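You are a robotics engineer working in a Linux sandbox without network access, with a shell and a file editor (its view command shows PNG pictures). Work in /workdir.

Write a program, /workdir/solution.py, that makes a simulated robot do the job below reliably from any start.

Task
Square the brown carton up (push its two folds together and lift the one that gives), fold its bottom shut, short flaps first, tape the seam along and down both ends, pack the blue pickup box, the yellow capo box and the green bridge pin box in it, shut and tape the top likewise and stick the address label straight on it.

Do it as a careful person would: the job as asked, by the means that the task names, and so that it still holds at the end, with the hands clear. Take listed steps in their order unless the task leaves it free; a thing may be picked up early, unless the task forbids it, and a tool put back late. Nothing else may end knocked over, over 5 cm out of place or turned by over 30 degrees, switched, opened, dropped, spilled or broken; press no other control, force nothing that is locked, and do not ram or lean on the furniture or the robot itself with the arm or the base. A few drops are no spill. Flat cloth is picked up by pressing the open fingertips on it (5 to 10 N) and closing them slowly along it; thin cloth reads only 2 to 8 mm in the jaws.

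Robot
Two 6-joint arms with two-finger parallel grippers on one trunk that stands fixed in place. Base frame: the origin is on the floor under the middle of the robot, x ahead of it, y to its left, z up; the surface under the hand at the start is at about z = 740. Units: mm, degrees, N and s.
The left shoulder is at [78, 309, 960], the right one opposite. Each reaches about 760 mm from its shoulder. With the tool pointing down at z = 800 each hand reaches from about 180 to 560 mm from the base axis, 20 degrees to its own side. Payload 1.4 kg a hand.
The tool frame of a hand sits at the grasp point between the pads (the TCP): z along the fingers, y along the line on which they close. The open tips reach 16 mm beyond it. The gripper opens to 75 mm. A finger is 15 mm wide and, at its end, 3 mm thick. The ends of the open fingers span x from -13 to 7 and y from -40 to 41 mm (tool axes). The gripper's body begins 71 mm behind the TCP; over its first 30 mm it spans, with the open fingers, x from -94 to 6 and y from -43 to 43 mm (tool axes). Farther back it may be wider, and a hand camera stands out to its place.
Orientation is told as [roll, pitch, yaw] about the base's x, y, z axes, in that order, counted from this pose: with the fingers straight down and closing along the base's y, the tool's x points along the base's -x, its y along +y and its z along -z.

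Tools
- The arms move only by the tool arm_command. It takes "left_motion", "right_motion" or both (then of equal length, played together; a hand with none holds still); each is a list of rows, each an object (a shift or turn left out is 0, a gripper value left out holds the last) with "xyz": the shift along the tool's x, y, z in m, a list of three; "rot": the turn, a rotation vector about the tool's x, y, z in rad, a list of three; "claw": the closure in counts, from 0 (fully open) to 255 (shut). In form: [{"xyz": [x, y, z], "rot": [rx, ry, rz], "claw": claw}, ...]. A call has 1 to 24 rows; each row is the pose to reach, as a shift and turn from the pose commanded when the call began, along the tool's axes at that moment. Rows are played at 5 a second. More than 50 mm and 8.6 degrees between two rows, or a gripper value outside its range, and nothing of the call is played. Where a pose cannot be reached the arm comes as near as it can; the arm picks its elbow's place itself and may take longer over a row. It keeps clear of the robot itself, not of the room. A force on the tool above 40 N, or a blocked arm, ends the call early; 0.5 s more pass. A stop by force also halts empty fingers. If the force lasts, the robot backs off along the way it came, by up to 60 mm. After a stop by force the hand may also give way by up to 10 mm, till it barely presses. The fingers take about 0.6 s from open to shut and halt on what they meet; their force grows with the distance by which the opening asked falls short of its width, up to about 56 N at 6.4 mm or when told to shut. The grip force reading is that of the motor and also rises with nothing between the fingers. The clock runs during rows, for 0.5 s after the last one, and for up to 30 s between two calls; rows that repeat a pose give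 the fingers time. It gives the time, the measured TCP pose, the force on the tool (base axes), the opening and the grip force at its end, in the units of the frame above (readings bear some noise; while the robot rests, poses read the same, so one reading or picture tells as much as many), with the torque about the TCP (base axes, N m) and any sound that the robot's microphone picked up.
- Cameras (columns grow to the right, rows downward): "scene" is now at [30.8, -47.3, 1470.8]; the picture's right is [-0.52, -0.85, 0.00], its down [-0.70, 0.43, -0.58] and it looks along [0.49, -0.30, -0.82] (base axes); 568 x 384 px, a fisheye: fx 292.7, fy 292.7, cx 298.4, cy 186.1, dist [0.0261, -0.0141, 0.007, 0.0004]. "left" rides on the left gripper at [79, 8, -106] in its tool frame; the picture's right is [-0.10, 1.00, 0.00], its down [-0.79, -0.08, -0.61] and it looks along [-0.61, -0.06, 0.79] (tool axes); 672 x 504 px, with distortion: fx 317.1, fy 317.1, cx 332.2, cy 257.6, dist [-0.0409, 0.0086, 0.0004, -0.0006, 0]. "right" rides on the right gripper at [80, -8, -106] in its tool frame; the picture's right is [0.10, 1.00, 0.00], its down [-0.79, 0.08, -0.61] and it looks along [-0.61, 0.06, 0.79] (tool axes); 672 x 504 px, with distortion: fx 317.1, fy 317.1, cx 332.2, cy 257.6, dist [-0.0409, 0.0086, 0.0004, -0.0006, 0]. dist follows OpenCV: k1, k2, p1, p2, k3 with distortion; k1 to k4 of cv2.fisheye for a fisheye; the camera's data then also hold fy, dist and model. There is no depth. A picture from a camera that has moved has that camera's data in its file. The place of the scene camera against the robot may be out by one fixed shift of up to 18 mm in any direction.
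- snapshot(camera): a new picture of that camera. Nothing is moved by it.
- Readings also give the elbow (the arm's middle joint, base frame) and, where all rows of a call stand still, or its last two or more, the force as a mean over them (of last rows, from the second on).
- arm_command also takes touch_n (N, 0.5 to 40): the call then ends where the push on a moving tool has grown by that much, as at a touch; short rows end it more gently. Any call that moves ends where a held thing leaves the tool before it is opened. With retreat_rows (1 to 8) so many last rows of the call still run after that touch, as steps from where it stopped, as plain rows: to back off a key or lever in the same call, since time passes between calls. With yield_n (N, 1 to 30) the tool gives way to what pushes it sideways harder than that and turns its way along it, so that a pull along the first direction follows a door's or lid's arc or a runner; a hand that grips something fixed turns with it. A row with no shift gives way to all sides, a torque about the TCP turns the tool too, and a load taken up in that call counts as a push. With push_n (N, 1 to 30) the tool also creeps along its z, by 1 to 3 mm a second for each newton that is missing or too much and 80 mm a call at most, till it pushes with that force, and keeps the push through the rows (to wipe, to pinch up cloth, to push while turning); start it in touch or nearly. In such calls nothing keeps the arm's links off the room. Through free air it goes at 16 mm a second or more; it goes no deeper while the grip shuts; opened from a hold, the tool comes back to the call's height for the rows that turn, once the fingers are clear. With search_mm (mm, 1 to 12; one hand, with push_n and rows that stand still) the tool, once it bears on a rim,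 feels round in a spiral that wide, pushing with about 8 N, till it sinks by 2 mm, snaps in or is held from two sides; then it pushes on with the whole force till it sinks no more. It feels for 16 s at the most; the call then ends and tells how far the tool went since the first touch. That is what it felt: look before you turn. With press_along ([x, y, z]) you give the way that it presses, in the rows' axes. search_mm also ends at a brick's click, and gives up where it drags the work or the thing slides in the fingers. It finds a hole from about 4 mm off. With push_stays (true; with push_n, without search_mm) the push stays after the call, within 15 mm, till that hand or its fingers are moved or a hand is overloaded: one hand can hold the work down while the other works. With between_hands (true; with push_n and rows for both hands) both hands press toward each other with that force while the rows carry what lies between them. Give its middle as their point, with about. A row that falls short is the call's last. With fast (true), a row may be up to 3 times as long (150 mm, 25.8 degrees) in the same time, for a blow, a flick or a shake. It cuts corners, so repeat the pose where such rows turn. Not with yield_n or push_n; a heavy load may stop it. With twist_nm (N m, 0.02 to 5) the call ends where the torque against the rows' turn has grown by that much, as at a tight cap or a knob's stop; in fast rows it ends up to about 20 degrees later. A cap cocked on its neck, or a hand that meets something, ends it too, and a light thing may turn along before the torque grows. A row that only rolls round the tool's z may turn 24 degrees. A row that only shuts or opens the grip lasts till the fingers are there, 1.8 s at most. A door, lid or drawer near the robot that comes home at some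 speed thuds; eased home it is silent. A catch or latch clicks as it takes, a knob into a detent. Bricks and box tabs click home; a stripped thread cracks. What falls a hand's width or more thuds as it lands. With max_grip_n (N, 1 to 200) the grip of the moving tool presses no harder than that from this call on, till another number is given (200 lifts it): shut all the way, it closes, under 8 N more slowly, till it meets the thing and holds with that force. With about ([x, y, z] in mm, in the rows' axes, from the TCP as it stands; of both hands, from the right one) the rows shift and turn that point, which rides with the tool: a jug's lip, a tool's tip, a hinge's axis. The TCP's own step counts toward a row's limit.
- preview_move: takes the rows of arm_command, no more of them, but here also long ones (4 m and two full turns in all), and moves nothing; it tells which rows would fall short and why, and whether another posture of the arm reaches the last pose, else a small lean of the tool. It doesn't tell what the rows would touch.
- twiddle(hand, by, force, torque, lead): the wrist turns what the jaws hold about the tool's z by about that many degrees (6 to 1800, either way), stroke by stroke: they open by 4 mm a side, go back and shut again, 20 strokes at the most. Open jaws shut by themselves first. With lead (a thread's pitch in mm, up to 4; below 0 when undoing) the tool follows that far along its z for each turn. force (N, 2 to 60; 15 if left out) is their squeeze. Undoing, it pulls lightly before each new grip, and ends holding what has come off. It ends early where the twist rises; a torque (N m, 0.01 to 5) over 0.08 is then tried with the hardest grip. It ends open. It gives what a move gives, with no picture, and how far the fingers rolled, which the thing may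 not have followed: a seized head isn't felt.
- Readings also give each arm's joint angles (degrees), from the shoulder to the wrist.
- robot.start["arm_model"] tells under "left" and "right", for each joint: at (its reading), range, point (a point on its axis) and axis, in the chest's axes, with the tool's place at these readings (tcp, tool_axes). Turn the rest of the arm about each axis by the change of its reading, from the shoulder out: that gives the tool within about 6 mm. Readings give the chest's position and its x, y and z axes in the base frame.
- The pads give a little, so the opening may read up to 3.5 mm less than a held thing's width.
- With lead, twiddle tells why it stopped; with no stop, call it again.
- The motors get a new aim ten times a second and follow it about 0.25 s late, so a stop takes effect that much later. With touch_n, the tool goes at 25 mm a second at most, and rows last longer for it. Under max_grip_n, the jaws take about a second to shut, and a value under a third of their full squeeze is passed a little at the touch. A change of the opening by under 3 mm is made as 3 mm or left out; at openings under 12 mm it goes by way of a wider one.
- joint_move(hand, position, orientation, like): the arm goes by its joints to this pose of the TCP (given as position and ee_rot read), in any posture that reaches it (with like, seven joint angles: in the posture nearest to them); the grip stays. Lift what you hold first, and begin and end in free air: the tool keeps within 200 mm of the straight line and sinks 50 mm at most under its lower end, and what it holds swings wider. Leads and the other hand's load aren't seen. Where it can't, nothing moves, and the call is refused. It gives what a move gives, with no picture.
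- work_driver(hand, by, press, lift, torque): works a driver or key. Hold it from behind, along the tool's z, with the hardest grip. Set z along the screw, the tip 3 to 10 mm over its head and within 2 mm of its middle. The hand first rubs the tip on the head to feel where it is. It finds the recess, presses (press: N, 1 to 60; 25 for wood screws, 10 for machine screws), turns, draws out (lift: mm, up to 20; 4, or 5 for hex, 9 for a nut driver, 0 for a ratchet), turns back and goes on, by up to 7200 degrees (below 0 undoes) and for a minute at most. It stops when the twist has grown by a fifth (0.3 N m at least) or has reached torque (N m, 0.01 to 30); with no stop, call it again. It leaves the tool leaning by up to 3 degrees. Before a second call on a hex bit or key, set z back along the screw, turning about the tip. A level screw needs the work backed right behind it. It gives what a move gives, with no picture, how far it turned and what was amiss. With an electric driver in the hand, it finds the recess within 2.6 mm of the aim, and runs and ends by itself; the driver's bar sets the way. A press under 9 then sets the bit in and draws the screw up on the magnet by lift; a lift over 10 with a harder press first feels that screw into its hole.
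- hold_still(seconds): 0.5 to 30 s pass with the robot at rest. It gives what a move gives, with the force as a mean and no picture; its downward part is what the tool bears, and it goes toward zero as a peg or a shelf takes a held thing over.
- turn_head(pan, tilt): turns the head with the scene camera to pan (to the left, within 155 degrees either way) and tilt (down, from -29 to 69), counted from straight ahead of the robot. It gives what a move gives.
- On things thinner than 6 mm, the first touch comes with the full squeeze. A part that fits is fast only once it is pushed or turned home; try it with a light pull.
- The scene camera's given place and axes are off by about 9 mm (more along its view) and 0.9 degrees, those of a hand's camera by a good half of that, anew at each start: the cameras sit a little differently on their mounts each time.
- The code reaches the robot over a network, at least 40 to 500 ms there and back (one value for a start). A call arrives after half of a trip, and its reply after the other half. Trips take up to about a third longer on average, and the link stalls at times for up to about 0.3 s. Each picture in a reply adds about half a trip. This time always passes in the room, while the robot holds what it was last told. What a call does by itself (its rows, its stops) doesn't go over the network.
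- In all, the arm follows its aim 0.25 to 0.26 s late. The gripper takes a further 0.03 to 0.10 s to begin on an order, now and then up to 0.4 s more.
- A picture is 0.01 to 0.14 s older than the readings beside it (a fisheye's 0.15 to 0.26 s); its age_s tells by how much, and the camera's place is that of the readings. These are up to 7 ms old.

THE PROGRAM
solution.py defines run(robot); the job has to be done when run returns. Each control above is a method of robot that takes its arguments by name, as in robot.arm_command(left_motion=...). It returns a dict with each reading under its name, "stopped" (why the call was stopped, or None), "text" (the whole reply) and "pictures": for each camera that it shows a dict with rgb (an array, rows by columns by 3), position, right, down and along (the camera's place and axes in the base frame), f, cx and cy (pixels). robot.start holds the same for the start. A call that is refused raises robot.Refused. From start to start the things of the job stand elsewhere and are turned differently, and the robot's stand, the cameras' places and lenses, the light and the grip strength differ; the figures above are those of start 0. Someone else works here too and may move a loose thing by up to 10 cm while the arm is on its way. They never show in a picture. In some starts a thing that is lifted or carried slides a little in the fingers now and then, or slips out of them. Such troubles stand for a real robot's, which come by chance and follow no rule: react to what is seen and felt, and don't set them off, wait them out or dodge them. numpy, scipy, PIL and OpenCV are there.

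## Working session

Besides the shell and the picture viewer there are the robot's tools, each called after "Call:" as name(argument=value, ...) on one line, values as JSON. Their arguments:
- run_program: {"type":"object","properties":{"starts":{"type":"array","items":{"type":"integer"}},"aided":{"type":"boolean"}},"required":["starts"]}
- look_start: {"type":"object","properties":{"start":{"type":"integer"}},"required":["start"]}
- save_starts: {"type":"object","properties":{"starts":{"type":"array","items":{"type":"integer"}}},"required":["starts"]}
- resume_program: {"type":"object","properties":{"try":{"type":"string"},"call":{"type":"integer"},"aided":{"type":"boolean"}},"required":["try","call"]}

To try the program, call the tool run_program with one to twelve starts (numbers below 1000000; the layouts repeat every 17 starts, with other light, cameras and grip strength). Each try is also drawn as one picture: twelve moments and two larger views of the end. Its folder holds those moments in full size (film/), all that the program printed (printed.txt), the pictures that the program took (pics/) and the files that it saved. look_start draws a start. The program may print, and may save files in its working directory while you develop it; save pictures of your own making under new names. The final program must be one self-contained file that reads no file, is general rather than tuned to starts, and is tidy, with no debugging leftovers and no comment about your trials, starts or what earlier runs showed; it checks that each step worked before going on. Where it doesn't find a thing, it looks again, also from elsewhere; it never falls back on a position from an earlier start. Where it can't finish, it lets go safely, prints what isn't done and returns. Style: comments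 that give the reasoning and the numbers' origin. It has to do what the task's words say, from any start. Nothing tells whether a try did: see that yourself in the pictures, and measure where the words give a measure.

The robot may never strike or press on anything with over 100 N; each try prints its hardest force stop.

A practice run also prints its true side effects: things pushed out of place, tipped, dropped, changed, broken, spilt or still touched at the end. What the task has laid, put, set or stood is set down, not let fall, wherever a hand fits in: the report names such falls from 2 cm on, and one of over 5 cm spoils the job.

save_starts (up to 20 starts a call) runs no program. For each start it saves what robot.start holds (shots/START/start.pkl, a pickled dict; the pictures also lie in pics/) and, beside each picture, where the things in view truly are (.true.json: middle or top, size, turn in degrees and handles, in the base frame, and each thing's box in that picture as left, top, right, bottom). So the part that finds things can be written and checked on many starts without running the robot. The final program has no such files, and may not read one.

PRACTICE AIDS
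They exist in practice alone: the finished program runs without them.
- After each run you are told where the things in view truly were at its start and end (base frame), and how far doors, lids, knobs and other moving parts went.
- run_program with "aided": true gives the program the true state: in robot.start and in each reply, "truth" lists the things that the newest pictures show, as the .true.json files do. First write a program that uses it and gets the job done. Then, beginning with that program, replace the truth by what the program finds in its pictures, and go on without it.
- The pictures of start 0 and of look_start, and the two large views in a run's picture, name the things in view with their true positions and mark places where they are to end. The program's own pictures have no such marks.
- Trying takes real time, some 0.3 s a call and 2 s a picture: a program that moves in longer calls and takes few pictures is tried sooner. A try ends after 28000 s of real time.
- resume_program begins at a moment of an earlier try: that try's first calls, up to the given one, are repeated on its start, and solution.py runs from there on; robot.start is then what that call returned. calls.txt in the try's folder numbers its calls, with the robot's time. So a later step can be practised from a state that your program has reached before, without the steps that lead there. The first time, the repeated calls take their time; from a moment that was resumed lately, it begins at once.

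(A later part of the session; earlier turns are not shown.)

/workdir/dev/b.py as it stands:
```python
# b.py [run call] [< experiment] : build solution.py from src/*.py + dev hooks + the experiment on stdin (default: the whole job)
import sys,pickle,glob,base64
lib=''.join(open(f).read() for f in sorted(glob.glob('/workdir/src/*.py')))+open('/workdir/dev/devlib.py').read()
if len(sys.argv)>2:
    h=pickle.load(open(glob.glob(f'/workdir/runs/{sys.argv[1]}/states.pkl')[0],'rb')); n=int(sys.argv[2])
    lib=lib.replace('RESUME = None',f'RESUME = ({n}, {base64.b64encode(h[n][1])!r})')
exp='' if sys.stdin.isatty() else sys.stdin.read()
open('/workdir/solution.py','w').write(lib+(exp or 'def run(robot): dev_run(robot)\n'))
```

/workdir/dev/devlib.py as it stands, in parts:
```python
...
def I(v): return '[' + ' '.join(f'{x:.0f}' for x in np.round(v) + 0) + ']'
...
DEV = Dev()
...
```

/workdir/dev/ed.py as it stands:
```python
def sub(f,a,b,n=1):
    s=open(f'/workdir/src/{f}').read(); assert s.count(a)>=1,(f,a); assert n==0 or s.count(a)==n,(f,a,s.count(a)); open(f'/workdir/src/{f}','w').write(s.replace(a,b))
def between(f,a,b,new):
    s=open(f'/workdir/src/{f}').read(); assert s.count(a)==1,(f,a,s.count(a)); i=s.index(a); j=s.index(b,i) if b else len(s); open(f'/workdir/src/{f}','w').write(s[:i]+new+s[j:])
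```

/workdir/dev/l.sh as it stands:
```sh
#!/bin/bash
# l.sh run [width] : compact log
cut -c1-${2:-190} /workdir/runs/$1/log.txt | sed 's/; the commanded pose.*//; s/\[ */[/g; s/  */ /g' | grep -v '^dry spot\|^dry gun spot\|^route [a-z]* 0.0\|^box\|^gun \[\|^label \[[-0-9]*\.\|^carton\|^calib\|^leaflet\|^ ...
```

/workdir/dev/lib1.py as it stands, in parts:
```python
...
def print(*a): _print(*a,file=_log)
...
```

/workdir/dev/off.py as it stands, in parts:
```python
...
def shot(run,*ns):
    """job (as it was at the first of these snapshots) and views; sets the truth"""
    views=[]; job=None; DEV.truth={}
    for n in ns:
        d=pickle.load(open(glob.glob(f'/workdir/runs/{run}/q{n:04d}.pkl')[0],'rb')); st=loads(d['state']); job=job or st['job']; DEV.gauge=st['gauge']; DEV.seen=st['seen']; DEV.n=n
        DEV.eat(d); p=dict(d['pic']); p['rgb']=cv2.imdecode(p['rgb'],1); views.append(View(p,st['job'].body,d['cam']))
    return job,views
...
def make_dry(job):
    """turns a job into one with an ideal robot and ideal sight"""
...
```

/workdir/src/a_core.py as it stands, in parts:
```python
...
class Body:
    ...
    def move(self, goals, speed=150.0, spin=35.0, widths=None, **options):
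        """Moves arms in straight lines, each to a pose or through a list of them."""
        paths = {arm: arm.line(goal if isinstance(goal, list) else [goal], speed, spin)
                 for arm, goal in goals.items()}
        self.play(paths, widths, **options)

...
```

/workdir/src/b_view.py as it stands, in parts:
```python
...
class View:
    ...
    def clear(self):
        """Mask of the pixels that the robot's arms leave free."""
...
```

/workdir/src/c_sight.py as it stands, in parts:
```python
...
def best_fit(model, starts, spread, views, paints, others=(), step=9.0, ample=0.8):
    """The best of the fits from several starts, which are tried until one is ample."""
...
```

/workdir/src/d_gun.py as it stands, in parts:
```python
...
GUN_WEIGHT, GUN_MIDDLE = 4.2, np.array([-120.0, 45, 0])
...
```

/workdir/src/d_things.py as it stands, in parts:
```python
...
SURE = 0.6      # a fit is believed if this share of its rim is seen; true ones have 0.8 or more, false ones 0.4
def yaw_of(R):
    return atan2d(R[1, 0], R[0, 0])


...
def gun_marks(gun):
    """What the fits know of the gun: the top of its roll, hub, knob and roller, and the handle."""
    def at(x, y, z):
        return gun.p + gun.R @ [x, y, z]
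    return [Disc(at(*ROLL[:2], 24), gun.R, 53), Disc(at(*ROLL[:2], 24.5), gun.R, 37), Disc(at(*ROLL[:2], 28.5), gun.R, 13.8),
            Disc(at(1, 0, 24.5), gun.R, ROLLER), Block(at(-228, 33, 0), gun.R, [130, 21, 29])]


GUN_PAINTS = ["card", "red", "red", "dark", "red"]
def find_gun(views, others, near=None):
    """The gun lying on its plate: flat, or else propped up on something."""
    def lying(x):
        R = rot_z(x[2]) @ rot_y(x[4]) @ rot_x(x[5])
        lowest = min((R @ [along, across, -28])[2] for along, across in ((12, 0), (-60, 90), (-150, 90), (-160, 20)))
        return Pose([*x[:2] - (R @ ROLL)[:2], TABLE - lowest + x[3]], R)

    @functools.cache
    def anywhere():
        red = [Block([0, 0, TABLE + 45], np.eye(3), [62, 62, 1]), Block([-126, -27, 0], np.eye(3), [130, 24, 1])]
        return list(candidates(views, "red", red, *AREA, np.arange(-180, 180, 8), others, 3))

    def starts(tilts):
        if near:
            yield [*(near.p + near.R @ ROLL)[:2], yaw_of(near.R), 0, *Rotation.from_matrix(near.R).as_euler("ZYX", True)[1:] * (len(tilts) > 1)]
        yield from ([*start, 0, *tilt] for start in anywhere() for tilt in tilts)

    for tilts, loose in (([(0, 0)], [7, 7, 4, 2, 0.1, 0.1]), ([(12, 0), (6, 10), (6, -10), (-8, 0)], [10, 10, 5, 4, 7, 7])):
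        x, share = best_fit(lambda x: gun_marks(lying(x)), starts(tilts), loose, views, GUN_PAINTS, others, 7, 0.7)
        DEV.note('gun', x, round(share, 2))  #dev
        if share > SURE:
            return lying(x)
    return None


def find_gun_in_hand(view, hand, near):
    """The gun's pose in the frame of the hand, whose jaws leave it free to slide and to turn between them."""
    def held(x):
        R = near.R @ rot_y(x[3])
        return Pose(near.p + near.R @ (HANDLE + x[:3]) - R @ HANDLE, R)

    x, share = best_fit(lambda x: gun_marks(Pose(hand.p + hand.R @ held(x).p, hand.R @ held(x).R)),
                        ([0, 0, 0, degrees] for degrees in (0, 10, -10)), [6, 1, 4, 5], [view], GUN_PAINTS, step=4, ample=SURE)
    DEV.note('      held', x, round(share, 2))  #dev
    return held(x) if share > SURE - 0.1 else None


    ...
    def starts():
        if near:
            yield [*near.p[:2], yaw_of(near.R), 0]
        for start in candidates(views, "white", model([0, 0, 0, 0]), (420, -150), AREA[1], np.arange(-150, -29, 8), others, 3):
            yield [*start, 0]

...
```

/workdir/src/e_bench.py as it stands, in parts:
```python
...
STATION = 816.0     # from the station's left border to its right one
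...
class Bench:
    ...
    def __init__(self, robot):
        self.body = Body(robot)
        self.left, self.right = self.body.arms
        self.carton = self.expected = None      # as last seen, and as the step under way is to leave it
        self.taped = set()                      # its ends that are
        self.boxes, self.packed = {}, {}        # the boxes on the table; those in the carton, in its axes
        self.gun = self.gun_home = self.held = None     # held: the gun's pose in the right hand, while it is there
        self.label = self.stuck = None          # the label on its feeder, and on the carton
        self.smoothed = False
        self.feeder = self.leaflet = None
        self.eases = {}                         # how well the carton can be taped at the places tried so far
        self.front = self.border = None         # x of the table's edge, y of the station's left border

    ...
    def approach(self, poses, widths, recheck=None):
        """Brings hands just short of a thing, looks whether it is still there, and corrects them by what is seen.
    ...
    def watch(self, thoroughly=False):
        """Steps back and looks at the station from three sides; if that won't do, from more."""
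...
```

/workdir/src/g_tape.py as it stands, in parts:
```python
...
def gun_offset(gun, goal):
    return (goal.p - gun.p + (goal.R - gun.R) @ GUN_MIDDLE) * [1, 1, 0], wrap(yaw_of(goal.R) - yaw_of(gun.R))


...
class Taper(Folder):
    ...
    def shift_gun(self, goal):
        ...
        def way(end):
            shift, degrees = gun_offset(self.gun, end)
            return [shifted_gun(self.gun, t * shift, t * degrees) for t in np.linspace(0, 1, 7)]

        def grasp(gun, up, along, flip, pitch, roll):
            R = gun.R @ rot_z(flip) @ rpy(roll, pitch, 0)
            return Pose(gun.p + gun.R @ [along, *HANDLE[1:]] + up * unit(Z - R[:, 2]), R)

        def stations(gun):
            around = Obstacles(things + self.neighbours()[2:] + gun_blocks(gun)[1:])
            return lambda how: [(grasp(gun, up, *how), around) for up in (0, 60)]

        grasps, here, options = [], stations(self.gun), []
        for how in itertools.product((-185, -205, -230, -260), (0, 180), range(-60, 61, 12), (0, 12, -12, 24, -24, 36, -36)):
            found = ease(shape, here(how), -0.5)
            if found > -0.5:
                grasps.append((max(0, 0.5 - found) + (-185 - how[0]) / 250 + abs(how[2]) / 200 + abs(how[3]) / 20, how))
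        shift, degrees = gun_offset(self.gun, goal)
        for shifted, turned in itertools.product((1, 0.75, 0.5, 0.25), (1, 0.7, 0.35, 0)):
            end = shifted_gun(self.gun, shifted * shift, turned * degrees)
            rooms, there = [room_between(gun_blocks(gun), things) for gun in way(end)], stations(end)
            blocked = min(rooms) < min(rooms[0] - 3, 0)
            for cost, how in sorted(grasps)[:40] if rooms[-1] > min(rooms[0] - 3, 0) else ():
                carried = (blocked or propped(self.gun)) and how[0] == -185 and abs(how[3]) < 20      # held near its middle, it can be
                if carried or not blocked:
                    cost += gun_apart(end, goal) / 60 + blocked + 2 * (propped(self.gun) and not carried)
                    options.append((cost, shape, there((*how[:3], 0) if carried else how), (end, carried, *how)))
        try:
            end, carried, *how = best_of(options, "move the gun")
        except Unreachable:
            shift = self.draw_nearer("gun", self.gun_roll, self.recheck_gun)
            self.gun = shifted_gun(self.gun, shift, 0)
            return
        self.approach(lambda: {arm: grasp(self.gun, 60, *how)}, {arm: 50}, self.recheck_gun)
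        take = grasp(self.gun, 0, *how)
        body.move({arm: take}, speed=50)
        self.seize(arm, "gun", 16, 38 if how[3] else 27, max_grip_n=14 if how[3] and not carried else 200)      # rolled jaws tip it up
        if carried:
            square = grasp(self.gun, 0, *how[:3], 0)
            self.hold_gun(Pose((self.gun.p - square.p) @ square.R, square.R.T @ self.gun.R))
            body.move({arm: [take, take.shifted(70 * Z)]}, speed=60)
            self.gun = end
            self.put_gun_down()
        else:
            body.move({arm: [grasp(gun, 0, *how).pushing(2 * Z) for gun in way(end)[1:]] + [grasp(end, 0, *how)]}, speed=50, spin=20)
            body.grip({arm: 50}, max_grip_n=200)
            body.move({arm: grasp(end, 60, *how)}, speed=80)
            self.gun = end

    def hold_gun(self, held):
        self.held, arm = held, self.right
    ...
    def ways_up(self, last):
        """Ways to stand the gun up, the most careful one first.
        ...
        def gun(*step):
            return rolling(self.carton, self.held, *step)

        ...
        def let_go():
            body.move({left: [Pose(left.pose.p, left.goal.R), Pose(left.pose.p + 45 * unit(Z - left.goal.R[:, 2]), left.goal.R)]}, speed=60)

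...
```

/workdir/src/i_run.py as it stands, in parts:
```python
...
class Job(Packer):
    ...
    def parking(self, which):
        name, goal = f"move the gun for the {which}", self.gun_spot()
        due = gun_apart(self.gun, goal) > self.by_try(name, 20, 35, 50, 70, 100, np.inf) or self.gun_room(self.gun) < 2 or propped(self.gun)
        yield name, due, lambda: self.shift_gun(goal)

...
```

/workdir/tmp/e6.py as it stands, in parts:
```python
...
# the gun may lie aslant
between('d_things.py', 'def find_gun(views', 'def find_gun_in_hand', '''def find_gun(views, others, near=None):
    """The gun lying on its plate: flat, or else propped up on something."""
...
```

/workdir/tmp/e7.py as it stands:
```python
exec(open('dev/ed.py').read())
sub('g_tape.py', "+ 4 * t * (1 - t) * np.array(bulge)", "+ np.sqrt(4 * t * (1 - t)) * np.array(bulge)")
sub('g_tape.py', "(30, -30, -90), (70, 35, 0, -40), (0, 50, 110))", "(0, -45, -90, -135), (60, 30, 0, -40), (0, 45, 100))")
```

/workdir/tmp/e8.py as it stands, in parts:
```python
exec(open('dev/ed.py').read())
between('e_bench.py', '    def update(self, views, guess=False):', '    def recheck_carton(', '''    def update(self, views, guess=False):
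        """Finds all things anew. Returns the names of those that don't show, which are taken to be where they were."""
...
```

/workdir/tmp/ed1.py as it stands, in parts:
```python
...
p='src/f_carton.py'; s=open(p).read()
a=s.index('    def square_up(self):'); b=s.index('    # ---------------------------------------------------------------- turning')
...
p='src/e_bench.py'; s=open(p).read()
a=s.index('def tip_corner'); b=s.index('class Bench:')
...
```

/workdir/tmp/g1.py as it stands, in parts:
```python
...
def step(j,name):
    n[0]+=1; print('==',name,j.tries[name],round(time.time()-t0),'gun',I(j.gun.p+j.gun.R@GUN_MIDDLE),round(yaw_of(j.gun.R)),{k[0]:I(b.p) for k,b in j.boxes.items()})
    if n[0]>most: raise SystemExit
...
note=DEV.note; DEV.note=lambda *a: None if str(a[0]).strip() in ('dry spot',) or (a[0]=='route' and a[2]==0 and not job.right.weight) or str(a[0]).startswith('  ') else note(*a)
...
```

View /workdir/tmp/m.jpg

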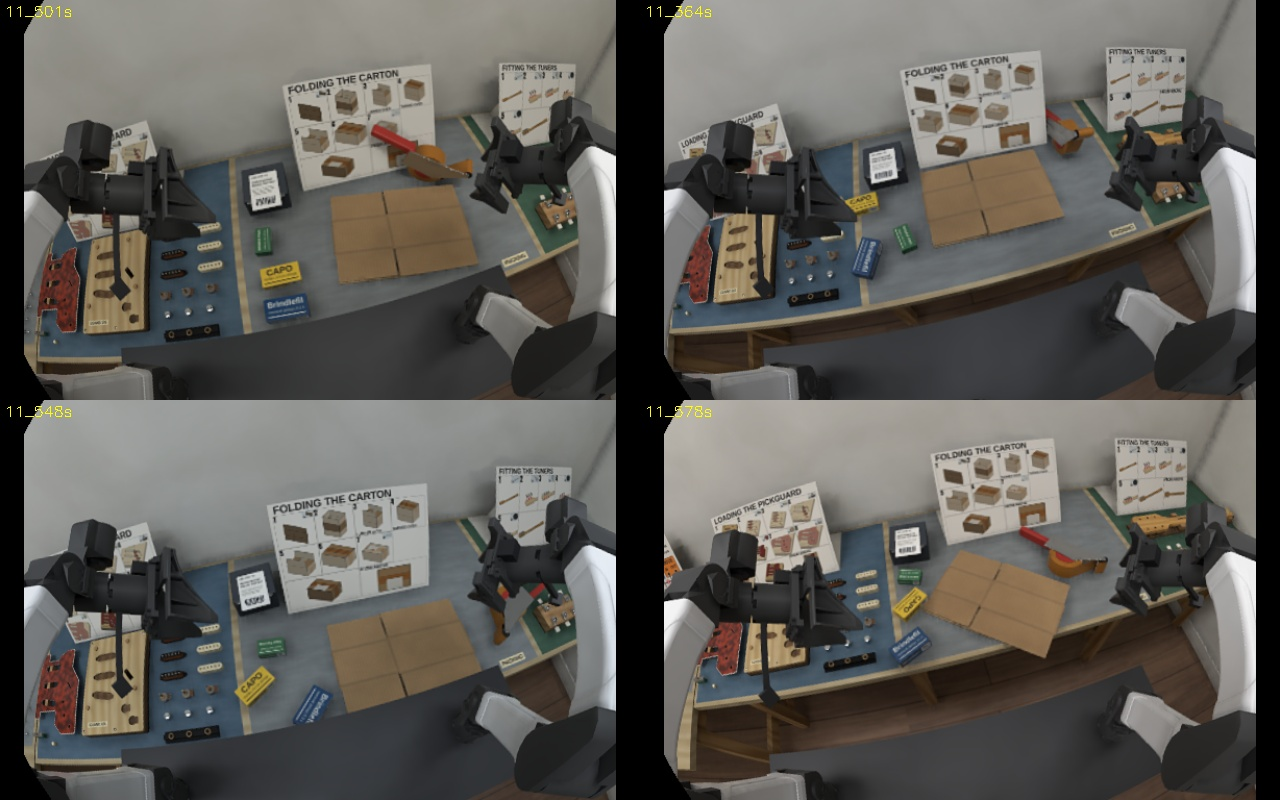

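```bash
cd /workdir; cp -r src bak/src_103; cat > tmp/e.py <<'EOF'
exec(open('dev/ed.py').read())
between('d_things.py','    for tilts, loose in (([(0, 0)]','def find_gun_in_hand','''    best, merit = None, SURE
    for tilts, loose, doubt in (([(0, 0)], [7, 7, 4, 2, 0.1, 0.1], 0), ([(12, 0), (6, 10), (6, -10), (-8, 0)], [10, 10, 5, 4, 7, 7], 0.12)):
        if merit < 0.78:
            x, share = best_fit(lambda x: gun_marks(lying(x)), starts(tilts), loose, views, GUN_PAINTS, others, 7, 0.7)
            DEV.note('gun', x, round(share, 2))  #dev
            if share > merit + (doubt if best else 0):
                best, merit = lying(x), share
    return best


''')
sub('g_tape.py','''                    options.append((cost, shape, there((*how[:3], 0) if carried else how), (end, carried, *how)))''',
'''                    drag = [(grasp(gun, 0, *how), there(how)[0][1]) for gun in ([] if carried else way(end)[1:-1])]
                    options.append((cost, shape, there((*how[:3], 0) if carried else how) + drag, (end, carried, *how)))''')
EOF
cat dev/ed.py; python3 tmp/e.py; sed -n 128,155p src/d_things.py; cat dev/dryall.sh; cat tmp/g1.py
```

```text
def sub(f,a,b,n=1):
    s=open(f'/workdir/src/{f}').read(); assert s.count(a)>=1,(f,a); assert n==0 or s.count(a)==n,(f,a,s.count(a)); open(f'/workdir/src/{f}','w').write(s.replace(a,b))
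def between(f,a,b,new):
    s=open(f'/workdir/src/{f}').read(); assert s.count(a)==1,(f,a,s.count(a)); i=s.index(a); j=s.index(b,i) if b else len(s); open(f'/workdir/src/{f}','w').write(s[:i]+new+s[j:])

def find_gun(views, others, near=None):
    """The gun lying on its plate: flat, or else propped up on something."""
    def lying(x):
        R = rot_z(x[2]) @ rot_y(x[4]) @ rot_x(x[5])
        lowest = min((R @ [along, across, -28])[2] for along, across in ((12, 0), (-60, 90), (-150, 90), (-160, 20)))
        return Pose([*x[:2] - (R @ ROLL)[:2], TABLE - lowest + x[3]], R)

    @functools.cache
    def anywhere():
        red = [Block([0, 0, TABLE + 45], np.eye(3), [62, 62, 1]), Block([-126, -27, 0], np.eye(3), [130, 24, 1])]
        return list(candidates(views, "red", red, *AREA, np.arange(-180, 180, 8), others, 3))

    def starts(tilts):
        if near:
            yield [*(near.p + near.R @ ROLL)[:2], yaw_of(near.R), 0, *Rotation.from_matrix(near.R).as_euler("ZYX", True)[1:] * (len(tilts) > 1)]
        yield from ([*start, 0, *tilt] for start in anywhere() for tilt in tilts)

    best, merit = None, SURE
    for tilts, loose, doubt in (([(0, 0)], [7, 7, 4, 2, 0.1, 0.1], 0), ([(12, 0), (6, 10), (6, -10), (-8, 0)], [10, 10, 5, 4, 7, 7], 0.12)):
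        if merit < 0.78:
            x, share = best_fit(lambda x: gun_marks(lying(x)), starts(tilts), loose, views, GUN_PAINTS, others, 7, 0.7)
            DEV.note('gun', x, round(share, 2))  #dev
            if share > merit + (doubt if best else 0):
                best, merit = lying(x), share
    return best


export OMP_NUM_THREADS=1 OPENBLAS_NUM_THREADS=1; cd /workdir
(timeout 570 dev/py tmp/dry.py 0 1 2 3 4 5 6 7 16 > tmp/d0.txt 2>&1 & timeout 570 dev/py tmp/dry.py 8 9 10 11 12 13 14 15 > tmp/d1.txt 2>&1; wait); cat tmp/d0.txt tmp/d1.txt | grep -v letting | paste -s -d,
for n in $(seq 0 16); do grep -B1 TROUBLE tmp/dry$n.txt | grep -v '^--' | head -2 | sed "s/^/$n: /" | cut -c1-200; done
# dry run from a saved step of a real run: g1.py run call [steps]
from off import *
run,call=sys.argv[1],int(sys.argv[2]); most=int(sys.argv[3]) if len(sys.argv)>3 else 3
name,st=pickle.load(open(f'/workdir/runs/{run}/states.pkl','rb'))[call]
job=make_dry(loads(st)['job']); n=[0]; t0=time.time()
def step(j,name):
    n[0]+=1; print('==',name,j.tries[name],round(time.time()-t0),'gun',I(j.gun.p+j.gun.R@GUN_MIDDLE),round(yaw_of(j.gun.R)),{k[0]:I(b.p) for k,b in j.boxes.items()})
    if n[0]>most: raise SystemExit
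DEV.step=step
note=DEV.note; DEV.note=lambda *a: None if str(a[0]).strip() in ('dry spot',) or (a[0]=='route' and a[2]==0 and not job.right.weight) or str(a[0]).startswith('  ') else note(*a)
print(job.work())
```

```bash
cd /workdir; cat > tmp/e.py <<'EOF'
exec(open('dev/ed.py').read())
sub('g_tape.py','''                grasps.append((max(0, 0.5 - found) + (-185 - how[0]) / 250 + abs(how[2]) / 200 + abs(how[3]) / 20, how))''',
'''                grasps.append((max(0, 0.5 - found) + (-185 - how[0]) / 250 + abs(how[2]) / 200 + abs(how[3]) / 20 +
                               0.4 * self.failed_grasps.count(how[:2]) + 0.4 * self.failed_grasps.count(how[1:3]), how))''')
sub('g_tape.py','''        self.approach(lambda: {arm: grasp(self.gun, 60, *how)}, {arm: 50}, self.recheck_gun)
''','''        self.failed_grasps += [tuple(how[:2]), tuple(how[1:3])]     # until it has come off
        self.approach(lambda: {arm: grasp(self.gun, 60, *how)}, {arm: 50}, self.recheck_gun)
''')
sub('g_tape.py','''            body.move({arm: grasp(end, 60, *how)}, speed=80)
            self.gun = end
''','''            body.move({arm: grasp(end, 60, *how)}, speed=80)
            self.gun = end
        self.failed_grasps = []
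''')
sub('e_bench.py','''        self.eases = {}  ''','''        self.failed_grasps = []                 # of the gun, where it lies awkwardly
        self.eases = {}  ''')
EOF
python3 tmp/e.py; cat > tmp/g6.py <<'EOF'
# dry parking from a saved snapshot: g6.py run n
from off import *
run=sys.argv[1]; ns=sorted(int(f[-8:-4]) for f in glob.glob(f'/workdir/runs/{run}/q*.pkl')); n=max(m for m in ns if m<=int(sys.argv[2]))
job,_=shot(run,n); job.failed_grasps=[]; make_dry(job)
note=DEV.note; DEV.note=lambda *a: None if str(a[0]).strip() in ('dry spot',) or (a[0]=='route' and a[2]==0) or str(a[0]).startswith('  ') else note(*a)
job.tries.clear()
for k in range(6):
    job.watch(); name,due,step=next(job.parking('x')); print('GUN',I(job.gun.p+job.gun.R@GUN_MIDDLE),round(yaw_of(job.gun.R)),due)
    if not due: break
    job.tries[name]+=1
    try: step()
    except Trouble as t: print('TROUBLE',t); job.let_go()
EOF
export OMP_NUM_THREADS=1 OPENBLAS_NUM_THREADS=1; (dev/py tmp/g6.py 103_start0 314 2>&1 | cut -c1-200 > tmp/o0.txt & dev/py tmp/g6.py 103_start13 182 2>&1 | cut -c1-200 > tmp/o1.txt; wait); cat tmp/o0.txt tmp/o1.txt; dev/l.sh 103_start9 200 | sed -n '/^DROP 0.29/,/^DROP 0.52/p'
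```

```text
dry gun spot (array([ -69.3, -219.1,   -0. ]), np.float64(119.34151180152969)) 0.8
GUN [456 -328 771] -97 True
choose move the gun 0.86 [np.False_, -260, 0, 0, 0] 
dry gun spot (array([0., 0., 0.]), np.float64(0.0)) 0.0
GUN [386 -548 768] 22 False
dry gun spot (array([63.2, 28.5, -0. ]), np.float64(-32.8494070553989)) 0.86
GUN [496 -532 782] 68 True
choose move the gun 0.95 [True, -185, 180, 12, 0] 
dry gun spot (array([0., 0., 0.]), np.float64(0.0)) 0.63
GUN [559 -504 768] 36 False
DROP 0.29 -1 [400 -555 902] x [0.2 0.9 -0.4] z [0. 0.4 0.9]
 97 watch [292 -272 748] y-92 r0 sq3 | err [0 -1 1] [0 0 0] sq1 
GUN [424 -619 769] yaw 62.0 tilt 0 age 1 | mine [424 -622 772] 62
 100 gun gun err [0 -3 0]
102 STOP stopped in row 3 (right hand): the force on the tool passed its limit at 40 N (the readings are from after the
102 TROUBLE stopped in row 3 (right hand): the force on the tool passed its limit at 40 N (the readings are from after the stop)
 118 watch [292 -272 748] y-92 r0 sq3 | err [0 -2 2] [0 0 0] sq1 
 121 watch [292 -272 748] y-92 r0 sq3 | err [0 -2 2] [0 0 0] sq1 
GUN [424 -619 769] yaw 62.0 tilt 0 age 4 | mine [426 -622 771] 63
 124 gun gun err [-1 -3 2]
seize gun 0.0 38.7
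132 TROUBLE the right hand has no proper hold of the gun
 147 watch [291 -272 748] y-92 r0 sq3 | err [0 -1 2] [0 0 0] sq1 
 150 watch [291 -272 748] y-92 r0 sq3 | err [-1 -2 2] [0 0 0] sq1 
GUN [420 -619 769] yaw 64.0 tilt 0 age 4 | mine [424 -624 771] 66
 153 gun gun err [0 -4 2]
seize gun 0.0 40.5
161 TROUBLE the right hand has no proper hold of the gun
 176 watch [292 -272 748] y-92 r0 sq3 | err [0 -2 2] [0 0 0] sq1 
 179 watch [292 -273 748] y-92 r0 sq3 | err [0 -2 2] [0 0 0] sq1 
GUN [411 -619 769] yaw 69.0 tilt 0 age 4 | mine [415 -623 771] 70
 183 gun gun err [0 -4 4]
seize gun 21.8 54.4
 199 watch [291 -271 749] y-92 r0 sq3 | err [-1 -1 2] [0 0 0] sq1 
GUN [444 -586 769] yaw 38.0 tilt 0 age 4 | mine [446 -589 771] 39
 203 gun gun err [0 -4 5]
seize gun 21.8 53.9
 216 in hand taken centre [1 0 -2] handle [1 2 -2] tilt 0 0 w 21.8
ways up 34 [0.2]
DROP 0.52 1 [408 -534 906] x [-0.4 0.6 -0.7] z [-0.4 0.6 0.7]
```

```bash
cd /workdir; grep -n "choose\|route right" runs/103_start9/log.txt | sed -n 1,40p | cut -c1-160; grep -E "^ *(9[6-9]|10[0-3]|12[2-9]|13[0-2]) " runs/103_start9/trace.txt | cut -c1-260; ls runs/103_start9/v01[0-6]* runs/103_start9/q01[0-6]*| tr '\n' ' '
```

```text
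18:route right 0.0 26 [13 13] 
37:choose move the gun 1.0 [np.False_, -185, 0, -24, 0] 
38:route right 0.0 10 [13 13] 
42:route right 0.0 11 [13 13] 
55:route right 0.0 32 [13 13] 
61:route right 0.0 47 [13 13] 
63:route right 0.0 23 [13 13] 
66:route right 0.0 8 [13 13] 
67:route right 0.0 8 [13 13] 
79:choose move the gun 1.0 [np.False_, -230, 0, 0, 0] 
80:route right 0.0 14 [13 13] 
85:route right 0.0 14 [-0. 13.] 
90:route right 0.0 8 [13 13] 
91:route right 0.0 8 [13 13] 
110:choose move the gun 1.0 [np.False_, -260, 0, 12, 0] 
111:route right 0.0 13 [13 13] 
116:route right 0.0 13 [13 13] 
119:route right 0.0 8 [13 13] 
120:route right 0.0 8 [13 13] 
139:choose move the gun 1.0 [np.False_, -260, 0, 12, 0] 
140:route right 0.0 14 [13 13] 
145:route right 0.0 13 [13 13] 
148:route right 0.0 8 [13 13] 
149:route right 0.0 8 [13 13] 
168:choose move the gun 1.0 [np.False_, -185, 180, -12, 0] 
169:route right 0.0 25 [13 13] 
173:route right 0.0 31 [13 13] 
186:route right 0.0 29 [13 13] 
192:route right 0.0 40 [13 13] 
194:route right 0.0 16 [13 13] 
197:route right 0.0 8 [13 13] 
198:route right 0.0 8 [13 13] 
210:choose move the gun -0.3 [np.False_, -185, 180, -24, 24] station 0/2 room 5 q[-34 47 93 30 122 113] gap -5 to 23 [471 -553 769] by [7 -25 -62 0]
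211:route right 0.0 18 [13 13] 
215:route right 0.0 32 [13 13] 
228:route right 0.0 31 [13 13] 
234:route right 0.0 47 [13 13] 
237:route right 0.0 12 [13 13] 
240:route right 0.0 8 [13 13] 
241:route right 0.0 8 [13 13] 
97 r tip [294 -353 1037] err [1 0 2] 1d want [0 0 0] F [0 0 0] read [0 0 0] w75 lag2 |
98 r tip [399 -709 810] err [1 0 1] 0d want [0 0 0] F [0 -1 -1] read [-1 1 0] w50 lag5 |
101 r tip [397 -708 807] err [1 0 0] 0d want [0 0 0] F [0 0 -1] read [0 0 1] w50 lag4 |
102 r tip [397 -708 747] err [0 0 41] 0d want [0 0 0] F [3 -5 -12] read [2 -1 2] w50 lag49 |
103 l tip [291 117 1072] err [0 0 0] 0d want [0 0 0] F [0 0 0] read [0 0 0] w75 lag0 |
122 r tip [389 -734 810] err [0 2 1] 0d want [0 0 0] F [0 -1 -1] read [-4 4 1] w50 lag5 |
125 r tip [384 -732 809] err [-1 2 -6] 1d want [0 0 0] F [0 0 0] read [3 -3 -1] w50 lag11 |
126 r tip [384 -732 809] err [-1 2 -7] 1d want [0 0 0] F [0 0 0] read [2 -1 0] w50 lag11 |
127 r tip [384 -732 809] err [1 0 3] 0d want [0 0 0] F [0 0 0] read [-1 2 -1] w50 lag10 |
128 r tip [384 -732 809] err [-1 -1 -2] 0d want [0 0 0] F [0 1 1] read [0 1 1] w50 lag4 |
129 r tip [384 -732 809] err [1 1 2] 0d want [0 0 0] F [0 0 0] read [0 0 0] w50 lag3 |
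130 r tip [384 -732 809] err [-2 0 -3] 0d want [0 0 0] F [0 1 1] read [0 -1 0] w50 lag4 |
131 r tip [381 -737 749] err [8 -8 37] 3d want [0 0 0] F [0 -3 -7] read [-1 1 4] w50 lag45 |
132 r tip [381 -737 749] err [-2 -8 38] 3d want [0 0 0] F [2 -3 -9] read [0 3 10] w0 lag44 |
runs/103_start9/q0100.pkl runs/103_start9/q0110.pkl runs/103_start9/q0111.pkl runs/103_start9/q0112.pkl runs/103_start9/q0114.pkl runs/103_start9/q0117.pkl runs/103_start9/q0119.pkl runs/103_start9/q0120.pkl runs/103_start9/q0121.pkl runs/103_start9/q0123.pkl runs/103_start9/q0124.pkl runs/103_start9/q0139.pkl runs/103_start9/q0140.pkl runs/103_start9/q0141.pkl runs/103_start9/q0143.pkl runs/103_start9/q0146.pkl runs/103_start9/q0148.pkl runs/103_start9/q0149.pkl runs/103_start9/q0150.pkl runs/103_start9/q0152.pkl runs/103_start9/q0153.pkl runs/103_start9/q0168.pkl runs/103_start9/q0169.pkl runs/103_start9/v0100r.jpg runs/103_start9/v0110s.jpg runs/103_start9/v0111l.jpg runs/103_start9/v0112r.jpg runs/103_start9/v0114l.jpg runs/103_start9/v0117r.jpg runs/103_start9/v0119s.jpg runs/103_start9/v0120l.jpg runs/103_start9/v0121r.jpg runs/103_start9/v0123s.jpg runs/103_start9/v0124r.jpg runs/103_start9/v0139s.jpg runs/103_start9/v0140l.jpg runs/103_start9/v0141r.jpg runs/103_start9/v0143l.jpg runs/103_start9/v0146r.jpg runs/103_start9/v0148s.jpg runs/103_start9/v0149l.jpg runs/103_start9/v0150r.jpg runs/103_start9/v0152s.jpg runs/103_start9/v0153r.jpg runs/103_start9/v0168s.jpg runs/103_start9/v0169l.jpg 
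```

```bash
cd /workdir; cat > tmp/e.py <<'EOF'
exec(open('dev/ed.py').read())
between('g_tape.py','''            if found > -0.5:
                grasps.append''','''        shift, degrees = gun_offset(self.gun, goal)
        for shifted''','''            if found > -0.5:
                astray = max(0, self.border - STATION - grasp(self.gun, 0, *how).p[1])      # among the neighbour's things
                grasps.append((max(0, 0.5 - found) + (-185 - how[0]) / 250 + abs(how[2]) / 200 + abs(how[3]) / 20 + astray / 40 +
                               0.4 * (self.failed_grasps.count(how[:2]) + self.failed_grasps.count(how[1:3])), how))
''')
EOF
python3 tmp/e.py
bash dev/dryall.sh
```

```text
0 crash 1 44,1 crash 1 45,2 crash 1 46,3 crash 1 45,4 crash 2 46,5 crash 1 46,6 crash 1 46,7 crash 2 45,16 crash 1 45,8 crash 1 45,9 crash 1 45,10 crash 2 45,11 crash 1 45,12 crash 1 46,13 crash 1 45,14 crash 1 46,15 crash 1 46
```

```bash
cd /workdir; tail -8 tmp/dry0.txt; cat tmp/dry.py
```

```text
    try: r=job.work()
           ~~~~~~~~^^
  File "<string>", line 2856, in work
  File "<string>", line 2748, in <lambda>
  File "<string>", line 2197, in shift_gun
AttributeError: 'Job' object has no attribute 'failed_grasps'

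END crash 44
# dry run of the whole job on layouts; draws tmp/plan{n}.png
from off import *
def draw(im,blocks,col,th=1):
    for b in blocks:
        P=b.skin()[:,:2]; cv2.polylines(im,[cv2.convexHull(np.c_[(400-P[:,1])*.36,(820-P[:,0])*.36].astype(np.int32))],True,col,th,cv2.LINE_AA)
for n in map(int,sys.argv[1:]):
    job=make_dry(loads(open(f'/workdir/tmp/job{n}.pkl','rb').read())['job'])
    f=open(f'/workdir/tmp/dry{n}.txt','w',buffering=1); DEV.note=lambda *a:print(*a,file=f)
    t0=DEV.t0=time.time(); DEV.states={}; im=np.full((260,430,3),255,np.uint8); cv2.putText(im,str(n),(4,250),0,.7,(0,0,0),2)
    draw(im,job.things()+job.neighbours()[:2]+[Block([job.front+280,job.border-408,0],np.eye(3),[560,816,1])],(0,0,0)); draw(im,job.carton.blocks(),(190,190,190))
    def step(j,name):
        DEV.note(f'== {name} #{j.tries[name]} ({time.time()-t0:.0f} s) {brief(j.carton,False)}')
        col=next((c for k,c in (('fold the left b',(0,160,0)),('fold the back',(255,0,0)),('tape the',(0,0,255)),('stand',(0,160,255))) if name.startswith(k)),None)
        if col: draw(im,[j.carton.wall(s) for s in Carton.SIDES],col)
        if 'tape the' in name: draw(im,gun_blocks(j.gun),(200,0,200))
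        if j.tries[name]>2: raise SystemExit
    DEV.step=step
    try: r=job.work()
    except SystemExit: r='stuck'
    except Exception: r='crash'; DEV.note(traceback.format_exc())
    DEV.note('END',r,job.body.robot.rows); print(n,r,round(time.time()-t0),job.body.robot.rows,flush=True); cv2.imwrite(f'/workdir/tmp/plan{n}.png',im)
```

```bash
cd /workdir; cat dev/devlib.py; cat dev/b.py
```

```text
import os, time, warnings, base64, traceback
warnings.simplefilter('ignore')
np.set_printoptions(precision=1, suppress=True, linewidth=200)
def I(v): return '[' + ' '.join(f'{x:.0f}' for x in np.round(v) + 0) + ']'
def brief(m, flaps=True):
    return f"{I(m.middle)} y{yaw_of(m.R):.0f} r{m.roll} sq{m.square:.0f} " + ' '.join(f"{k[0][0].upper()}{'BT'[k[1] > 0]}{v:.0f}" for k, v in m.flaps.items() if abs(v) > 2.5 and flaps)
class Dev:
    """development hooks: logging, state saving for resume"""
    def __init__(s):
        s.f = open('log.txt', 'w', buffering=1) if os.path.exists('.link') else None
        s.tr = open('trace.txt', 'w', buffering=1) if s.f else None
        s.n = 0; s.truth = {}; s.states = {}; s.t0 = time.time(); s.gauge = None; s.job = None; s.seen = None; s.stop_at = None; s.aided = False; s.want = False
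    def note(s, *a): print(*a, file=s.f)
    def hook(s, robot):
        dev = s
        class Proxy:
            start = robot.start; Refused = robot.Refused
            def __getattr__(p, name):
                def g(**kw):
                    dev.n += 1; r = getattr(robot, name)(**kw); dev.eat(r); return r
                return g
        s.eat(robot.start); return Proxy()
    def eat(s, r):
        for t in r.get('truth') or []: s.truth[t['name']] = dict(t, n=s.n); s.aided = True
    def moved(s, b, paths):
        r = b.reply
        if s.f: print(s.n, *[f"{a.name[0]} tip {I(a.goal.p + TIP * a.goal.R[:, 2])} err {I(a.pose.p + TIP * a.pose.R[:, 2] - a.goal.p - TIP * a.goal.R[:, 2])} {a.pose.apart(a.goal)[1]:.0f}d want {I(a.goal.force)} F {I(a.force_at(a.pose.p + TIP * a.pose.R[:, 2]))} read {I(r[a.name + '_contact_force'])} w{a.width:.0f} lag{a.told.apart(a.chain(a.q)[2])[0]:.0f} |" for a in paths], file=s.tr)
        if r['stopped']: s.note(s.n, 'STOP', r['stopped'][:110])
        extra = [l for l in r['text'].split('\n') if any(w in l for w in ('thud', 'short', 'clear of', 'snap', 'leant'))]
        if extra: s.note(s.n, 'TEXT', extra)
    def pack(s, job):
        b = job.body; robot, reply = b.robot, b.reply; b.robot = None; b.reply = {k: v for k, v in reply.items() if k not in ('pictures', 'truth')}
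        try: return dumps(dict(job=job, gauge=s.gauge, seen=s.seen))
        finally: b.robot, b.reply = robot, reply
    def step(s, job, name):
        s.note(f'== {s.n} {name} #{job.tries[name]} ({time.time() - s.t0:.0f} s)')
        job.tries[name] -= 1; s.states[s.n] = (name, s.pack(job)); job.tries[name] += 1
        if s.f: pickle.dump(s.states, open('states.pkl', 'wb'))
        if s.stop_at and s.stop_at(job, name): raise SystemExit
    def looked(s, b, cam, r):
        c = r['pictures'][cam]; k = 1 if cam == 'scene' else -1
        cv2.imwrite(f'v{s.n:04d}{cam[0]}.jpg', c['rgb'][::k, ::k, ::-1], [1, 90])
        d = dict(c); d['rgb'] = cv2.imencode('.png', c['rgb'])[1]
        pickle.dump(dict(n=s.n, cam=cam, pic=d, truth=r.get('truth'), state=s.pack(s.job)), open(f'q{s.n:04d}.pkl', 'wb'))
    def chose(s, what, e, score):
        if e == -np.inf: return s.note('choose', what, 'NONE')
        shape, st, ans = s.best; txt = ''
        if e < 0.3:
            k = int(np.argmin([ease(shape, [x]) for x in st])); txt = f'station {k}/{len(st)} ' + why(st[k][1], shape, st[k][0])
        s.note('choose', what, round(e, 2), [x for x in ans if np.isscalar(x)] if isinstance(ans, tuple) else ans, txt)
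    def surveyed(s, job, error):
        s.note('survey dz', error[2].round(1), 'front', job.front, 'border', job.border, 'leaflet', I(job.leaflet.p), 'gun', job.gun and I(job.gun.p), 'label', job.label and I(job.label.p), list(job.boxes))
        if not s.aided: return
        pairs = [(b.p, s.truth[k]['centre']) for k, b in job.boxes.items() if k in s.truth] + [(job.carton.wall('front').p, s.truth['brown carton']['centre'])]
        if job.gun and 'red tape gun' in s.truth: pairs.append((job.gun.p + job.gun.R @ [-141.5, 50.3, 1], s.truth['red tape gun']['centre']))
        a, t = np.array(pairs, float).transpose(1, 0, 2); a0, t0 = a.mean(0), t.mean(0); a, t = a - a0, t - t0
        R = rot_z(atan2d((t[:, 0] * a[:, 1] - t[:, 1] * a[:, 0]).sum(), (t[:, :2] * a[:, :2]).sum())); s.gauge = (R, (a0 - R @ t0) * [1, 1, 0])
        s.note('gauge', (a0 - t0).round(1), round(yaw_of(R), 2), 'res', abs(a - t @ R.T).max(0).round(1))
    def at(s, p): return s.gauge[0] @ np.array(p, float) + s.gauge[1]
    def true_carton(s, like):
        """the carton as the truth has it, in the calibration's frame"""
        fresh = {k[13:]: t for k, t in s.truth.items() if k.startswith('brown carton') and t['n'] >= s.n - 2}
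        if len(fresh) < 3: return None
        old = s.seen or like
        a = next((t['now'] if k != 'back wall' else 180 - t['now'] for k, t in fresh.items() if k.endswith('wall')), old.square)
        flaps = {**old.flaps, **{(k.split()[0], 1 if 'top' in k else -1): t['now'] for k, t in fresh.items() if k.endswith('flap')}}
        def res(x, R):
            m = Carton(x[:3], turn(x[3:]) @ R, a, flaps)
            r = [(m.wall(k.split()[0] if k else 'front') if not k.endswith('flap') else m.flap(k.split()[0], 1 if 'top' in k else -1)).p - s.at(t['centre']) for k, t in fresh.items() if k != 'inside']
            return np.r_[np.ravel(r), x[3:] * 1e-3]
        f, R = min(((least_squares(res, np.r_[c.p, 0, 0, 0], args=(c.R,)), c.R) for c in (like, old)), key=lambda r: r[0].cost)
        m = s.seen = Carton(f.x[:3], turn(f.x[3:]) @ R, a, flaps); m.fresh = [k for k in fresh if k.endswith('flap')]; return m
    def watched(s, job, what, arm=None):
        if arm: return s.note('     ', s.n, what, *[f'{a.name[0]} err {I(a.pose.p - a.goal.p)} F {I(a.force_at(a.pose.p + TIP * a.pose.R[:, 2]))}' for a in job.body.arms if a is arm or a.goal.force.any()])
        c = job.carton; txt = ''
        if s.gauge:
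            def off(name, p):
                t = s.truth.get(name); return I(p - s.at(t['centre'])) if t and t['n'] >= s.n - 2 else None
            if what in ('watch', 'close'):
                m = s.true_carton(c)
                if m:
                    bad = [f"{k[0][0].upper()}{'BT'[k[1] > 0]}{v:.0f}" for k, v in m.flaps.items() if abs(v - c.flaps[k]) > 5 and f"{k[0]} {'top' if k[1] > 0 else 'bottom'} flap" in m.fresh]
                    txt = f'| err {I(c.middle - m.middle)} {I(turn_of(c.R @ m.R.T))} sq{c.square - m.square:.0f} ' + ('TRUE ' + ' '.join(bad) if bad else '')
            elif what == 'gun': txt = f"gun err {off('red tape gun', job.gun.p + job.gun.R @ [-141.5, 50.3, 1])}"
            elif what == 'label': txt = f"label err {off('address label', job.label.p)}"
            elif what in job.boxes or what in job.packed:
                t = s.truth.get(what); txt = f'err {off(what, {**job.boxes, **job.contents()}[what].p)}'
                if what in job.packed and t: txt += f" in carton {I((s.at(t['centre']) - c.middle) @ c.R)} yaw {t['yaw'] - yaw_of(c.R):.0f} tilt {t['tilt']} age {s.n - t['n']}"
        s.note('  ', s.n, what, brief(c) if what in ('watch', 'close') else '', txt)
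    def peek(s, job, what):
        if not (s.f and s.aided and s.peeking): return
        job.body.look('scene'); w = [t['now'] if 'back' not in k else 180 - t['now'] for k, t in s.truth.items() if k.startswith('brown carton') and k.endswith('wall') and 'now' in t and t['n'] == s.n]
        s.note('      peek', s.n, what, w[:1], *[I(a.force_at(a.pose.p + TIP * a.pose.R[:, 2])) for a in job.body.arms])
    peeking = False
    def opening(s, job, push, most): pass
    def rolled(s, job, step):
        R = job.right; e = (R.pose.p + R.pose.R @ job.held.p - R.goal.p - R.goal.R @ job.held.p); w = job.carton.way
        s.note('     ', s.n, 'roll', I(step), 'err', I([e @ w, e @ np.cross(w, Z), e[2]]), 'w', R.width, 'L', I(job.left.pose.p - job.left.goal.p), len(job.body.heard))
    def in_hand(s, job, what):
        job.glance(job.right) if what != 'label' else job.glance(job.left, job.right)
        t = s.truth.get('red tape gun'); R = job.right.pose
        if what == 'label' or not s.gauge or not t or t['n'] < s.n - 1: return s.note('  ', s.n, 'in hand', what, s.truth.get('address label') if what == 'label' else '')
        G = Pose(R.p + R.R @ job.held.p, R.R @ job.held.R)
        s.note('  ', s.n, 'in hand', what, 'centre', I((s.at(t['centre']) - G.p) @ G.R - [-141.5, 50.3, 1]), 'handle', I((s.at(t['handles'][0]) - G.p) @ G.R - [-235, 32, 1]), 'tilt', t['tilt'], round(np.degrees(np.arccos(G.R[2, 2]))), 'w', job.right.width)
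def dumps(o):
    import io
    class P(pickle.Pickler):
        def reducer_override(p, x):
            if type(x).__name__ in ('Job', 'Body', 'Arm', 'Pose', 'Block', 'Carton'): return dict, (), None, None, iter([('__class', type(x).__name__), *x.__dict__.items()])
            return NotImplemented
    f = io.BytesIO(); P(f).dump(o); return f.getvalue()
def loads(b):
    done = {}
    def conv(x):
        if id(x) in done: return done[id(x)]
        if isinstance(x, dict) and '__class' in x:
            o = done[id(x)] = object.__new__(globals()[x['__class']]); o.__dict__.update(dict(eases={}, stuck=None, smoothed=False) if x['__class'] == 'Job' else {}); o.__dict__.update({k: conv(v) for k, v in x.items() if k != '__class'}); return o
        if type(x) is dict: return {k: conv(v) for k, v in x.items()}
        if type(x) in (list, tuple): return type(x)(map(conv, x))
        return x
    raw = pickle.loads(b); return conv(raw)
def why(obs,shape,pose):
    points, radii, room = shape.spheres(pose)
    gap = obs.gaps(points)-radii-shape.want
    b,k=np.unravel_index(gap.argmin(),gap.shape)
    o=f'room {shape.arm.room(pose):.0f} q{I(shape.arm.joints_for(pose))} gap {gap.min():.0f} to {b} {I(obs.p[b])} by {I(shape.balls[k]) if k<len(shape.balls) else k-len(shape.balls)}'
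    told=shape.spheres(pose,True)[0]; deck=(obs.gaps(told,slice(1,2))[0]-np.where(radii==LENS,28,13)-radii).min()
    if deck<5: o+=f' deck {deck:.0f}'
    if obs.other:
        for t in (False,True):
            p,_,room=shape.spheres(pose,t); m,r,its=obs.other[t]; d=cdist(p,m)-r-radii[:,None]-np.maximum(room[:,None],its)
            o+=f' other{int(t)} {d.min():.0f}'
    return o
def overlay(scale=2, most=3, pad=25):
    """crops of the last fit: green = matched, red = not; big = rim"""
    outlines, own, ok, sd = DEV.fitted; ims = []; k = 0; order = np.argsort([-len(o.block) for o in outlines])[:most]
    for i, o in enumerate(outlines):
        good = ok[k:k + len(o.block)]; k += len(o.block)
        if i not in order: continue
        lo = np.maximum(o.pixels.min(0) - pad, 0).astype(int); hi = (o.pixels.max(0) + pad).astype(int)
        im = o.view.rgb[lo[1]:hi[1], lo[0]:hi[0]]; s = min(440 / im.shape[1], 330 / im.shape[0]); im = cv2.resize(im, None, fx=s, fy=s, interpolation=cv2.INTER_CUBIC)
        for p, g, r in zip((o.pixels - lo + .5) * s - .5, good, o.rim): cv2.circle(im, tuple((p * 16).astype(int)), 24 if r else 10, (0, 255, 0) if g else (255, 0, 0), -1, cv2.LINE_AA, 4)
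        if o.view.arm: im = im[::-1, ::-1]
        t = np.zeros((330, 440, 3), np.uint8); t[:im.shape[0], :im.shape[1]] = im[:330, :440]; ims.append(t)
    return np.hstack(ims + [np.zeros((330, 440, 3), np.uint8)] * (most - len(ims)))[..., ::-1]
RESUME = None
DEV = Dev()
def dev_job(robot):
    robot = DEV.hook(robot)
    if RESUME:
        d = loads(base64.b64decode(RESUME[1])); job = DEV.job = d['job']; DEV.n, DEV.gauge, DEV.seen = RESUME[0], d['gauge'], d['seen']
        job.body.robot = robot; job.body.take(robot.start)
    else:
        job = DEV.job = Job(robot); job.survey()
    return job
def dev_run(robot, stop_at=None):
    DEV.stop_at = stop_at
    try:
        job = dev_job(robot); left = job.work(); DEV.note('END', left, DEV.n, round(time.time() - DEV.t0), 'clock', job.body.reply['clock']); print('END', left)
        t = DEV.truth.get('address label')
        if t and DEV.gauge: DEV.note('label', I((DEV.at(t['centre']) - job.carton.middle) @ job.carton.R), 'yaw', t['yaw'] - yaw_of(job.carton.R), t['tilt'], t['size'])
    except SystemExit: DEV.note('END stop')
    except Exception: DEV.note('END crash', traceback.format_exc()); print('crash')
# b.py [run call] [< experiment] : build solution.py from src/*.py + dev hooks + the experiment on stdin (default: the whole job)
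import sys,pickle,glob,base64
lib=''.join(open(f).read() for f in sorted(glob.glob('/workdir/src/*.py')))+open('/workdir/dev/devlib.py').read()
if len(sys.argv)>2:
    h=pickle.load(open(glob.glob(f'/workdir/runs/{sys.argv[1]}/states.pkl')[0],'rb')); n=int(sys.argv[2])
    lib=lib.replace('RESUME = None',f'RESUME = ({n}, {base64.b64encode(h[n][1])!r})')
exp='' if sys.stdin.isatty() else sys.stdin.read()
open('/workdir/solution.py','w').write(lib+(exp or 'def run(robot): dev_run(robot)\n'))
```

```bash
cd /workdir; sed -i 's/dict(eases={}, stuck=None, smoothed=False)/dict(eases={}, stuck=None, smoothed=False, failed_grasps=[])/' dev/devlib.py; bash dev/dryall.sh
```

```text
0 None 40 3954,1 None 42 4073,2 None 43 4047,3 None 40 4080,4 None 143 4084,5 None 67 4006,6 None 40 3732,7 stuck 34 2534,16 None 52 3900,8 None 43 4130,9 None 67 4007,10 stuck 32 2284,11 stuck 5 144,12 None 56 3951,13 None 90 4031,14 None 43 3914,15 None 53 3853
10: choose move the blue pickup box NONE
10: 0 TROUBLE no way to move the blue pickup box
```

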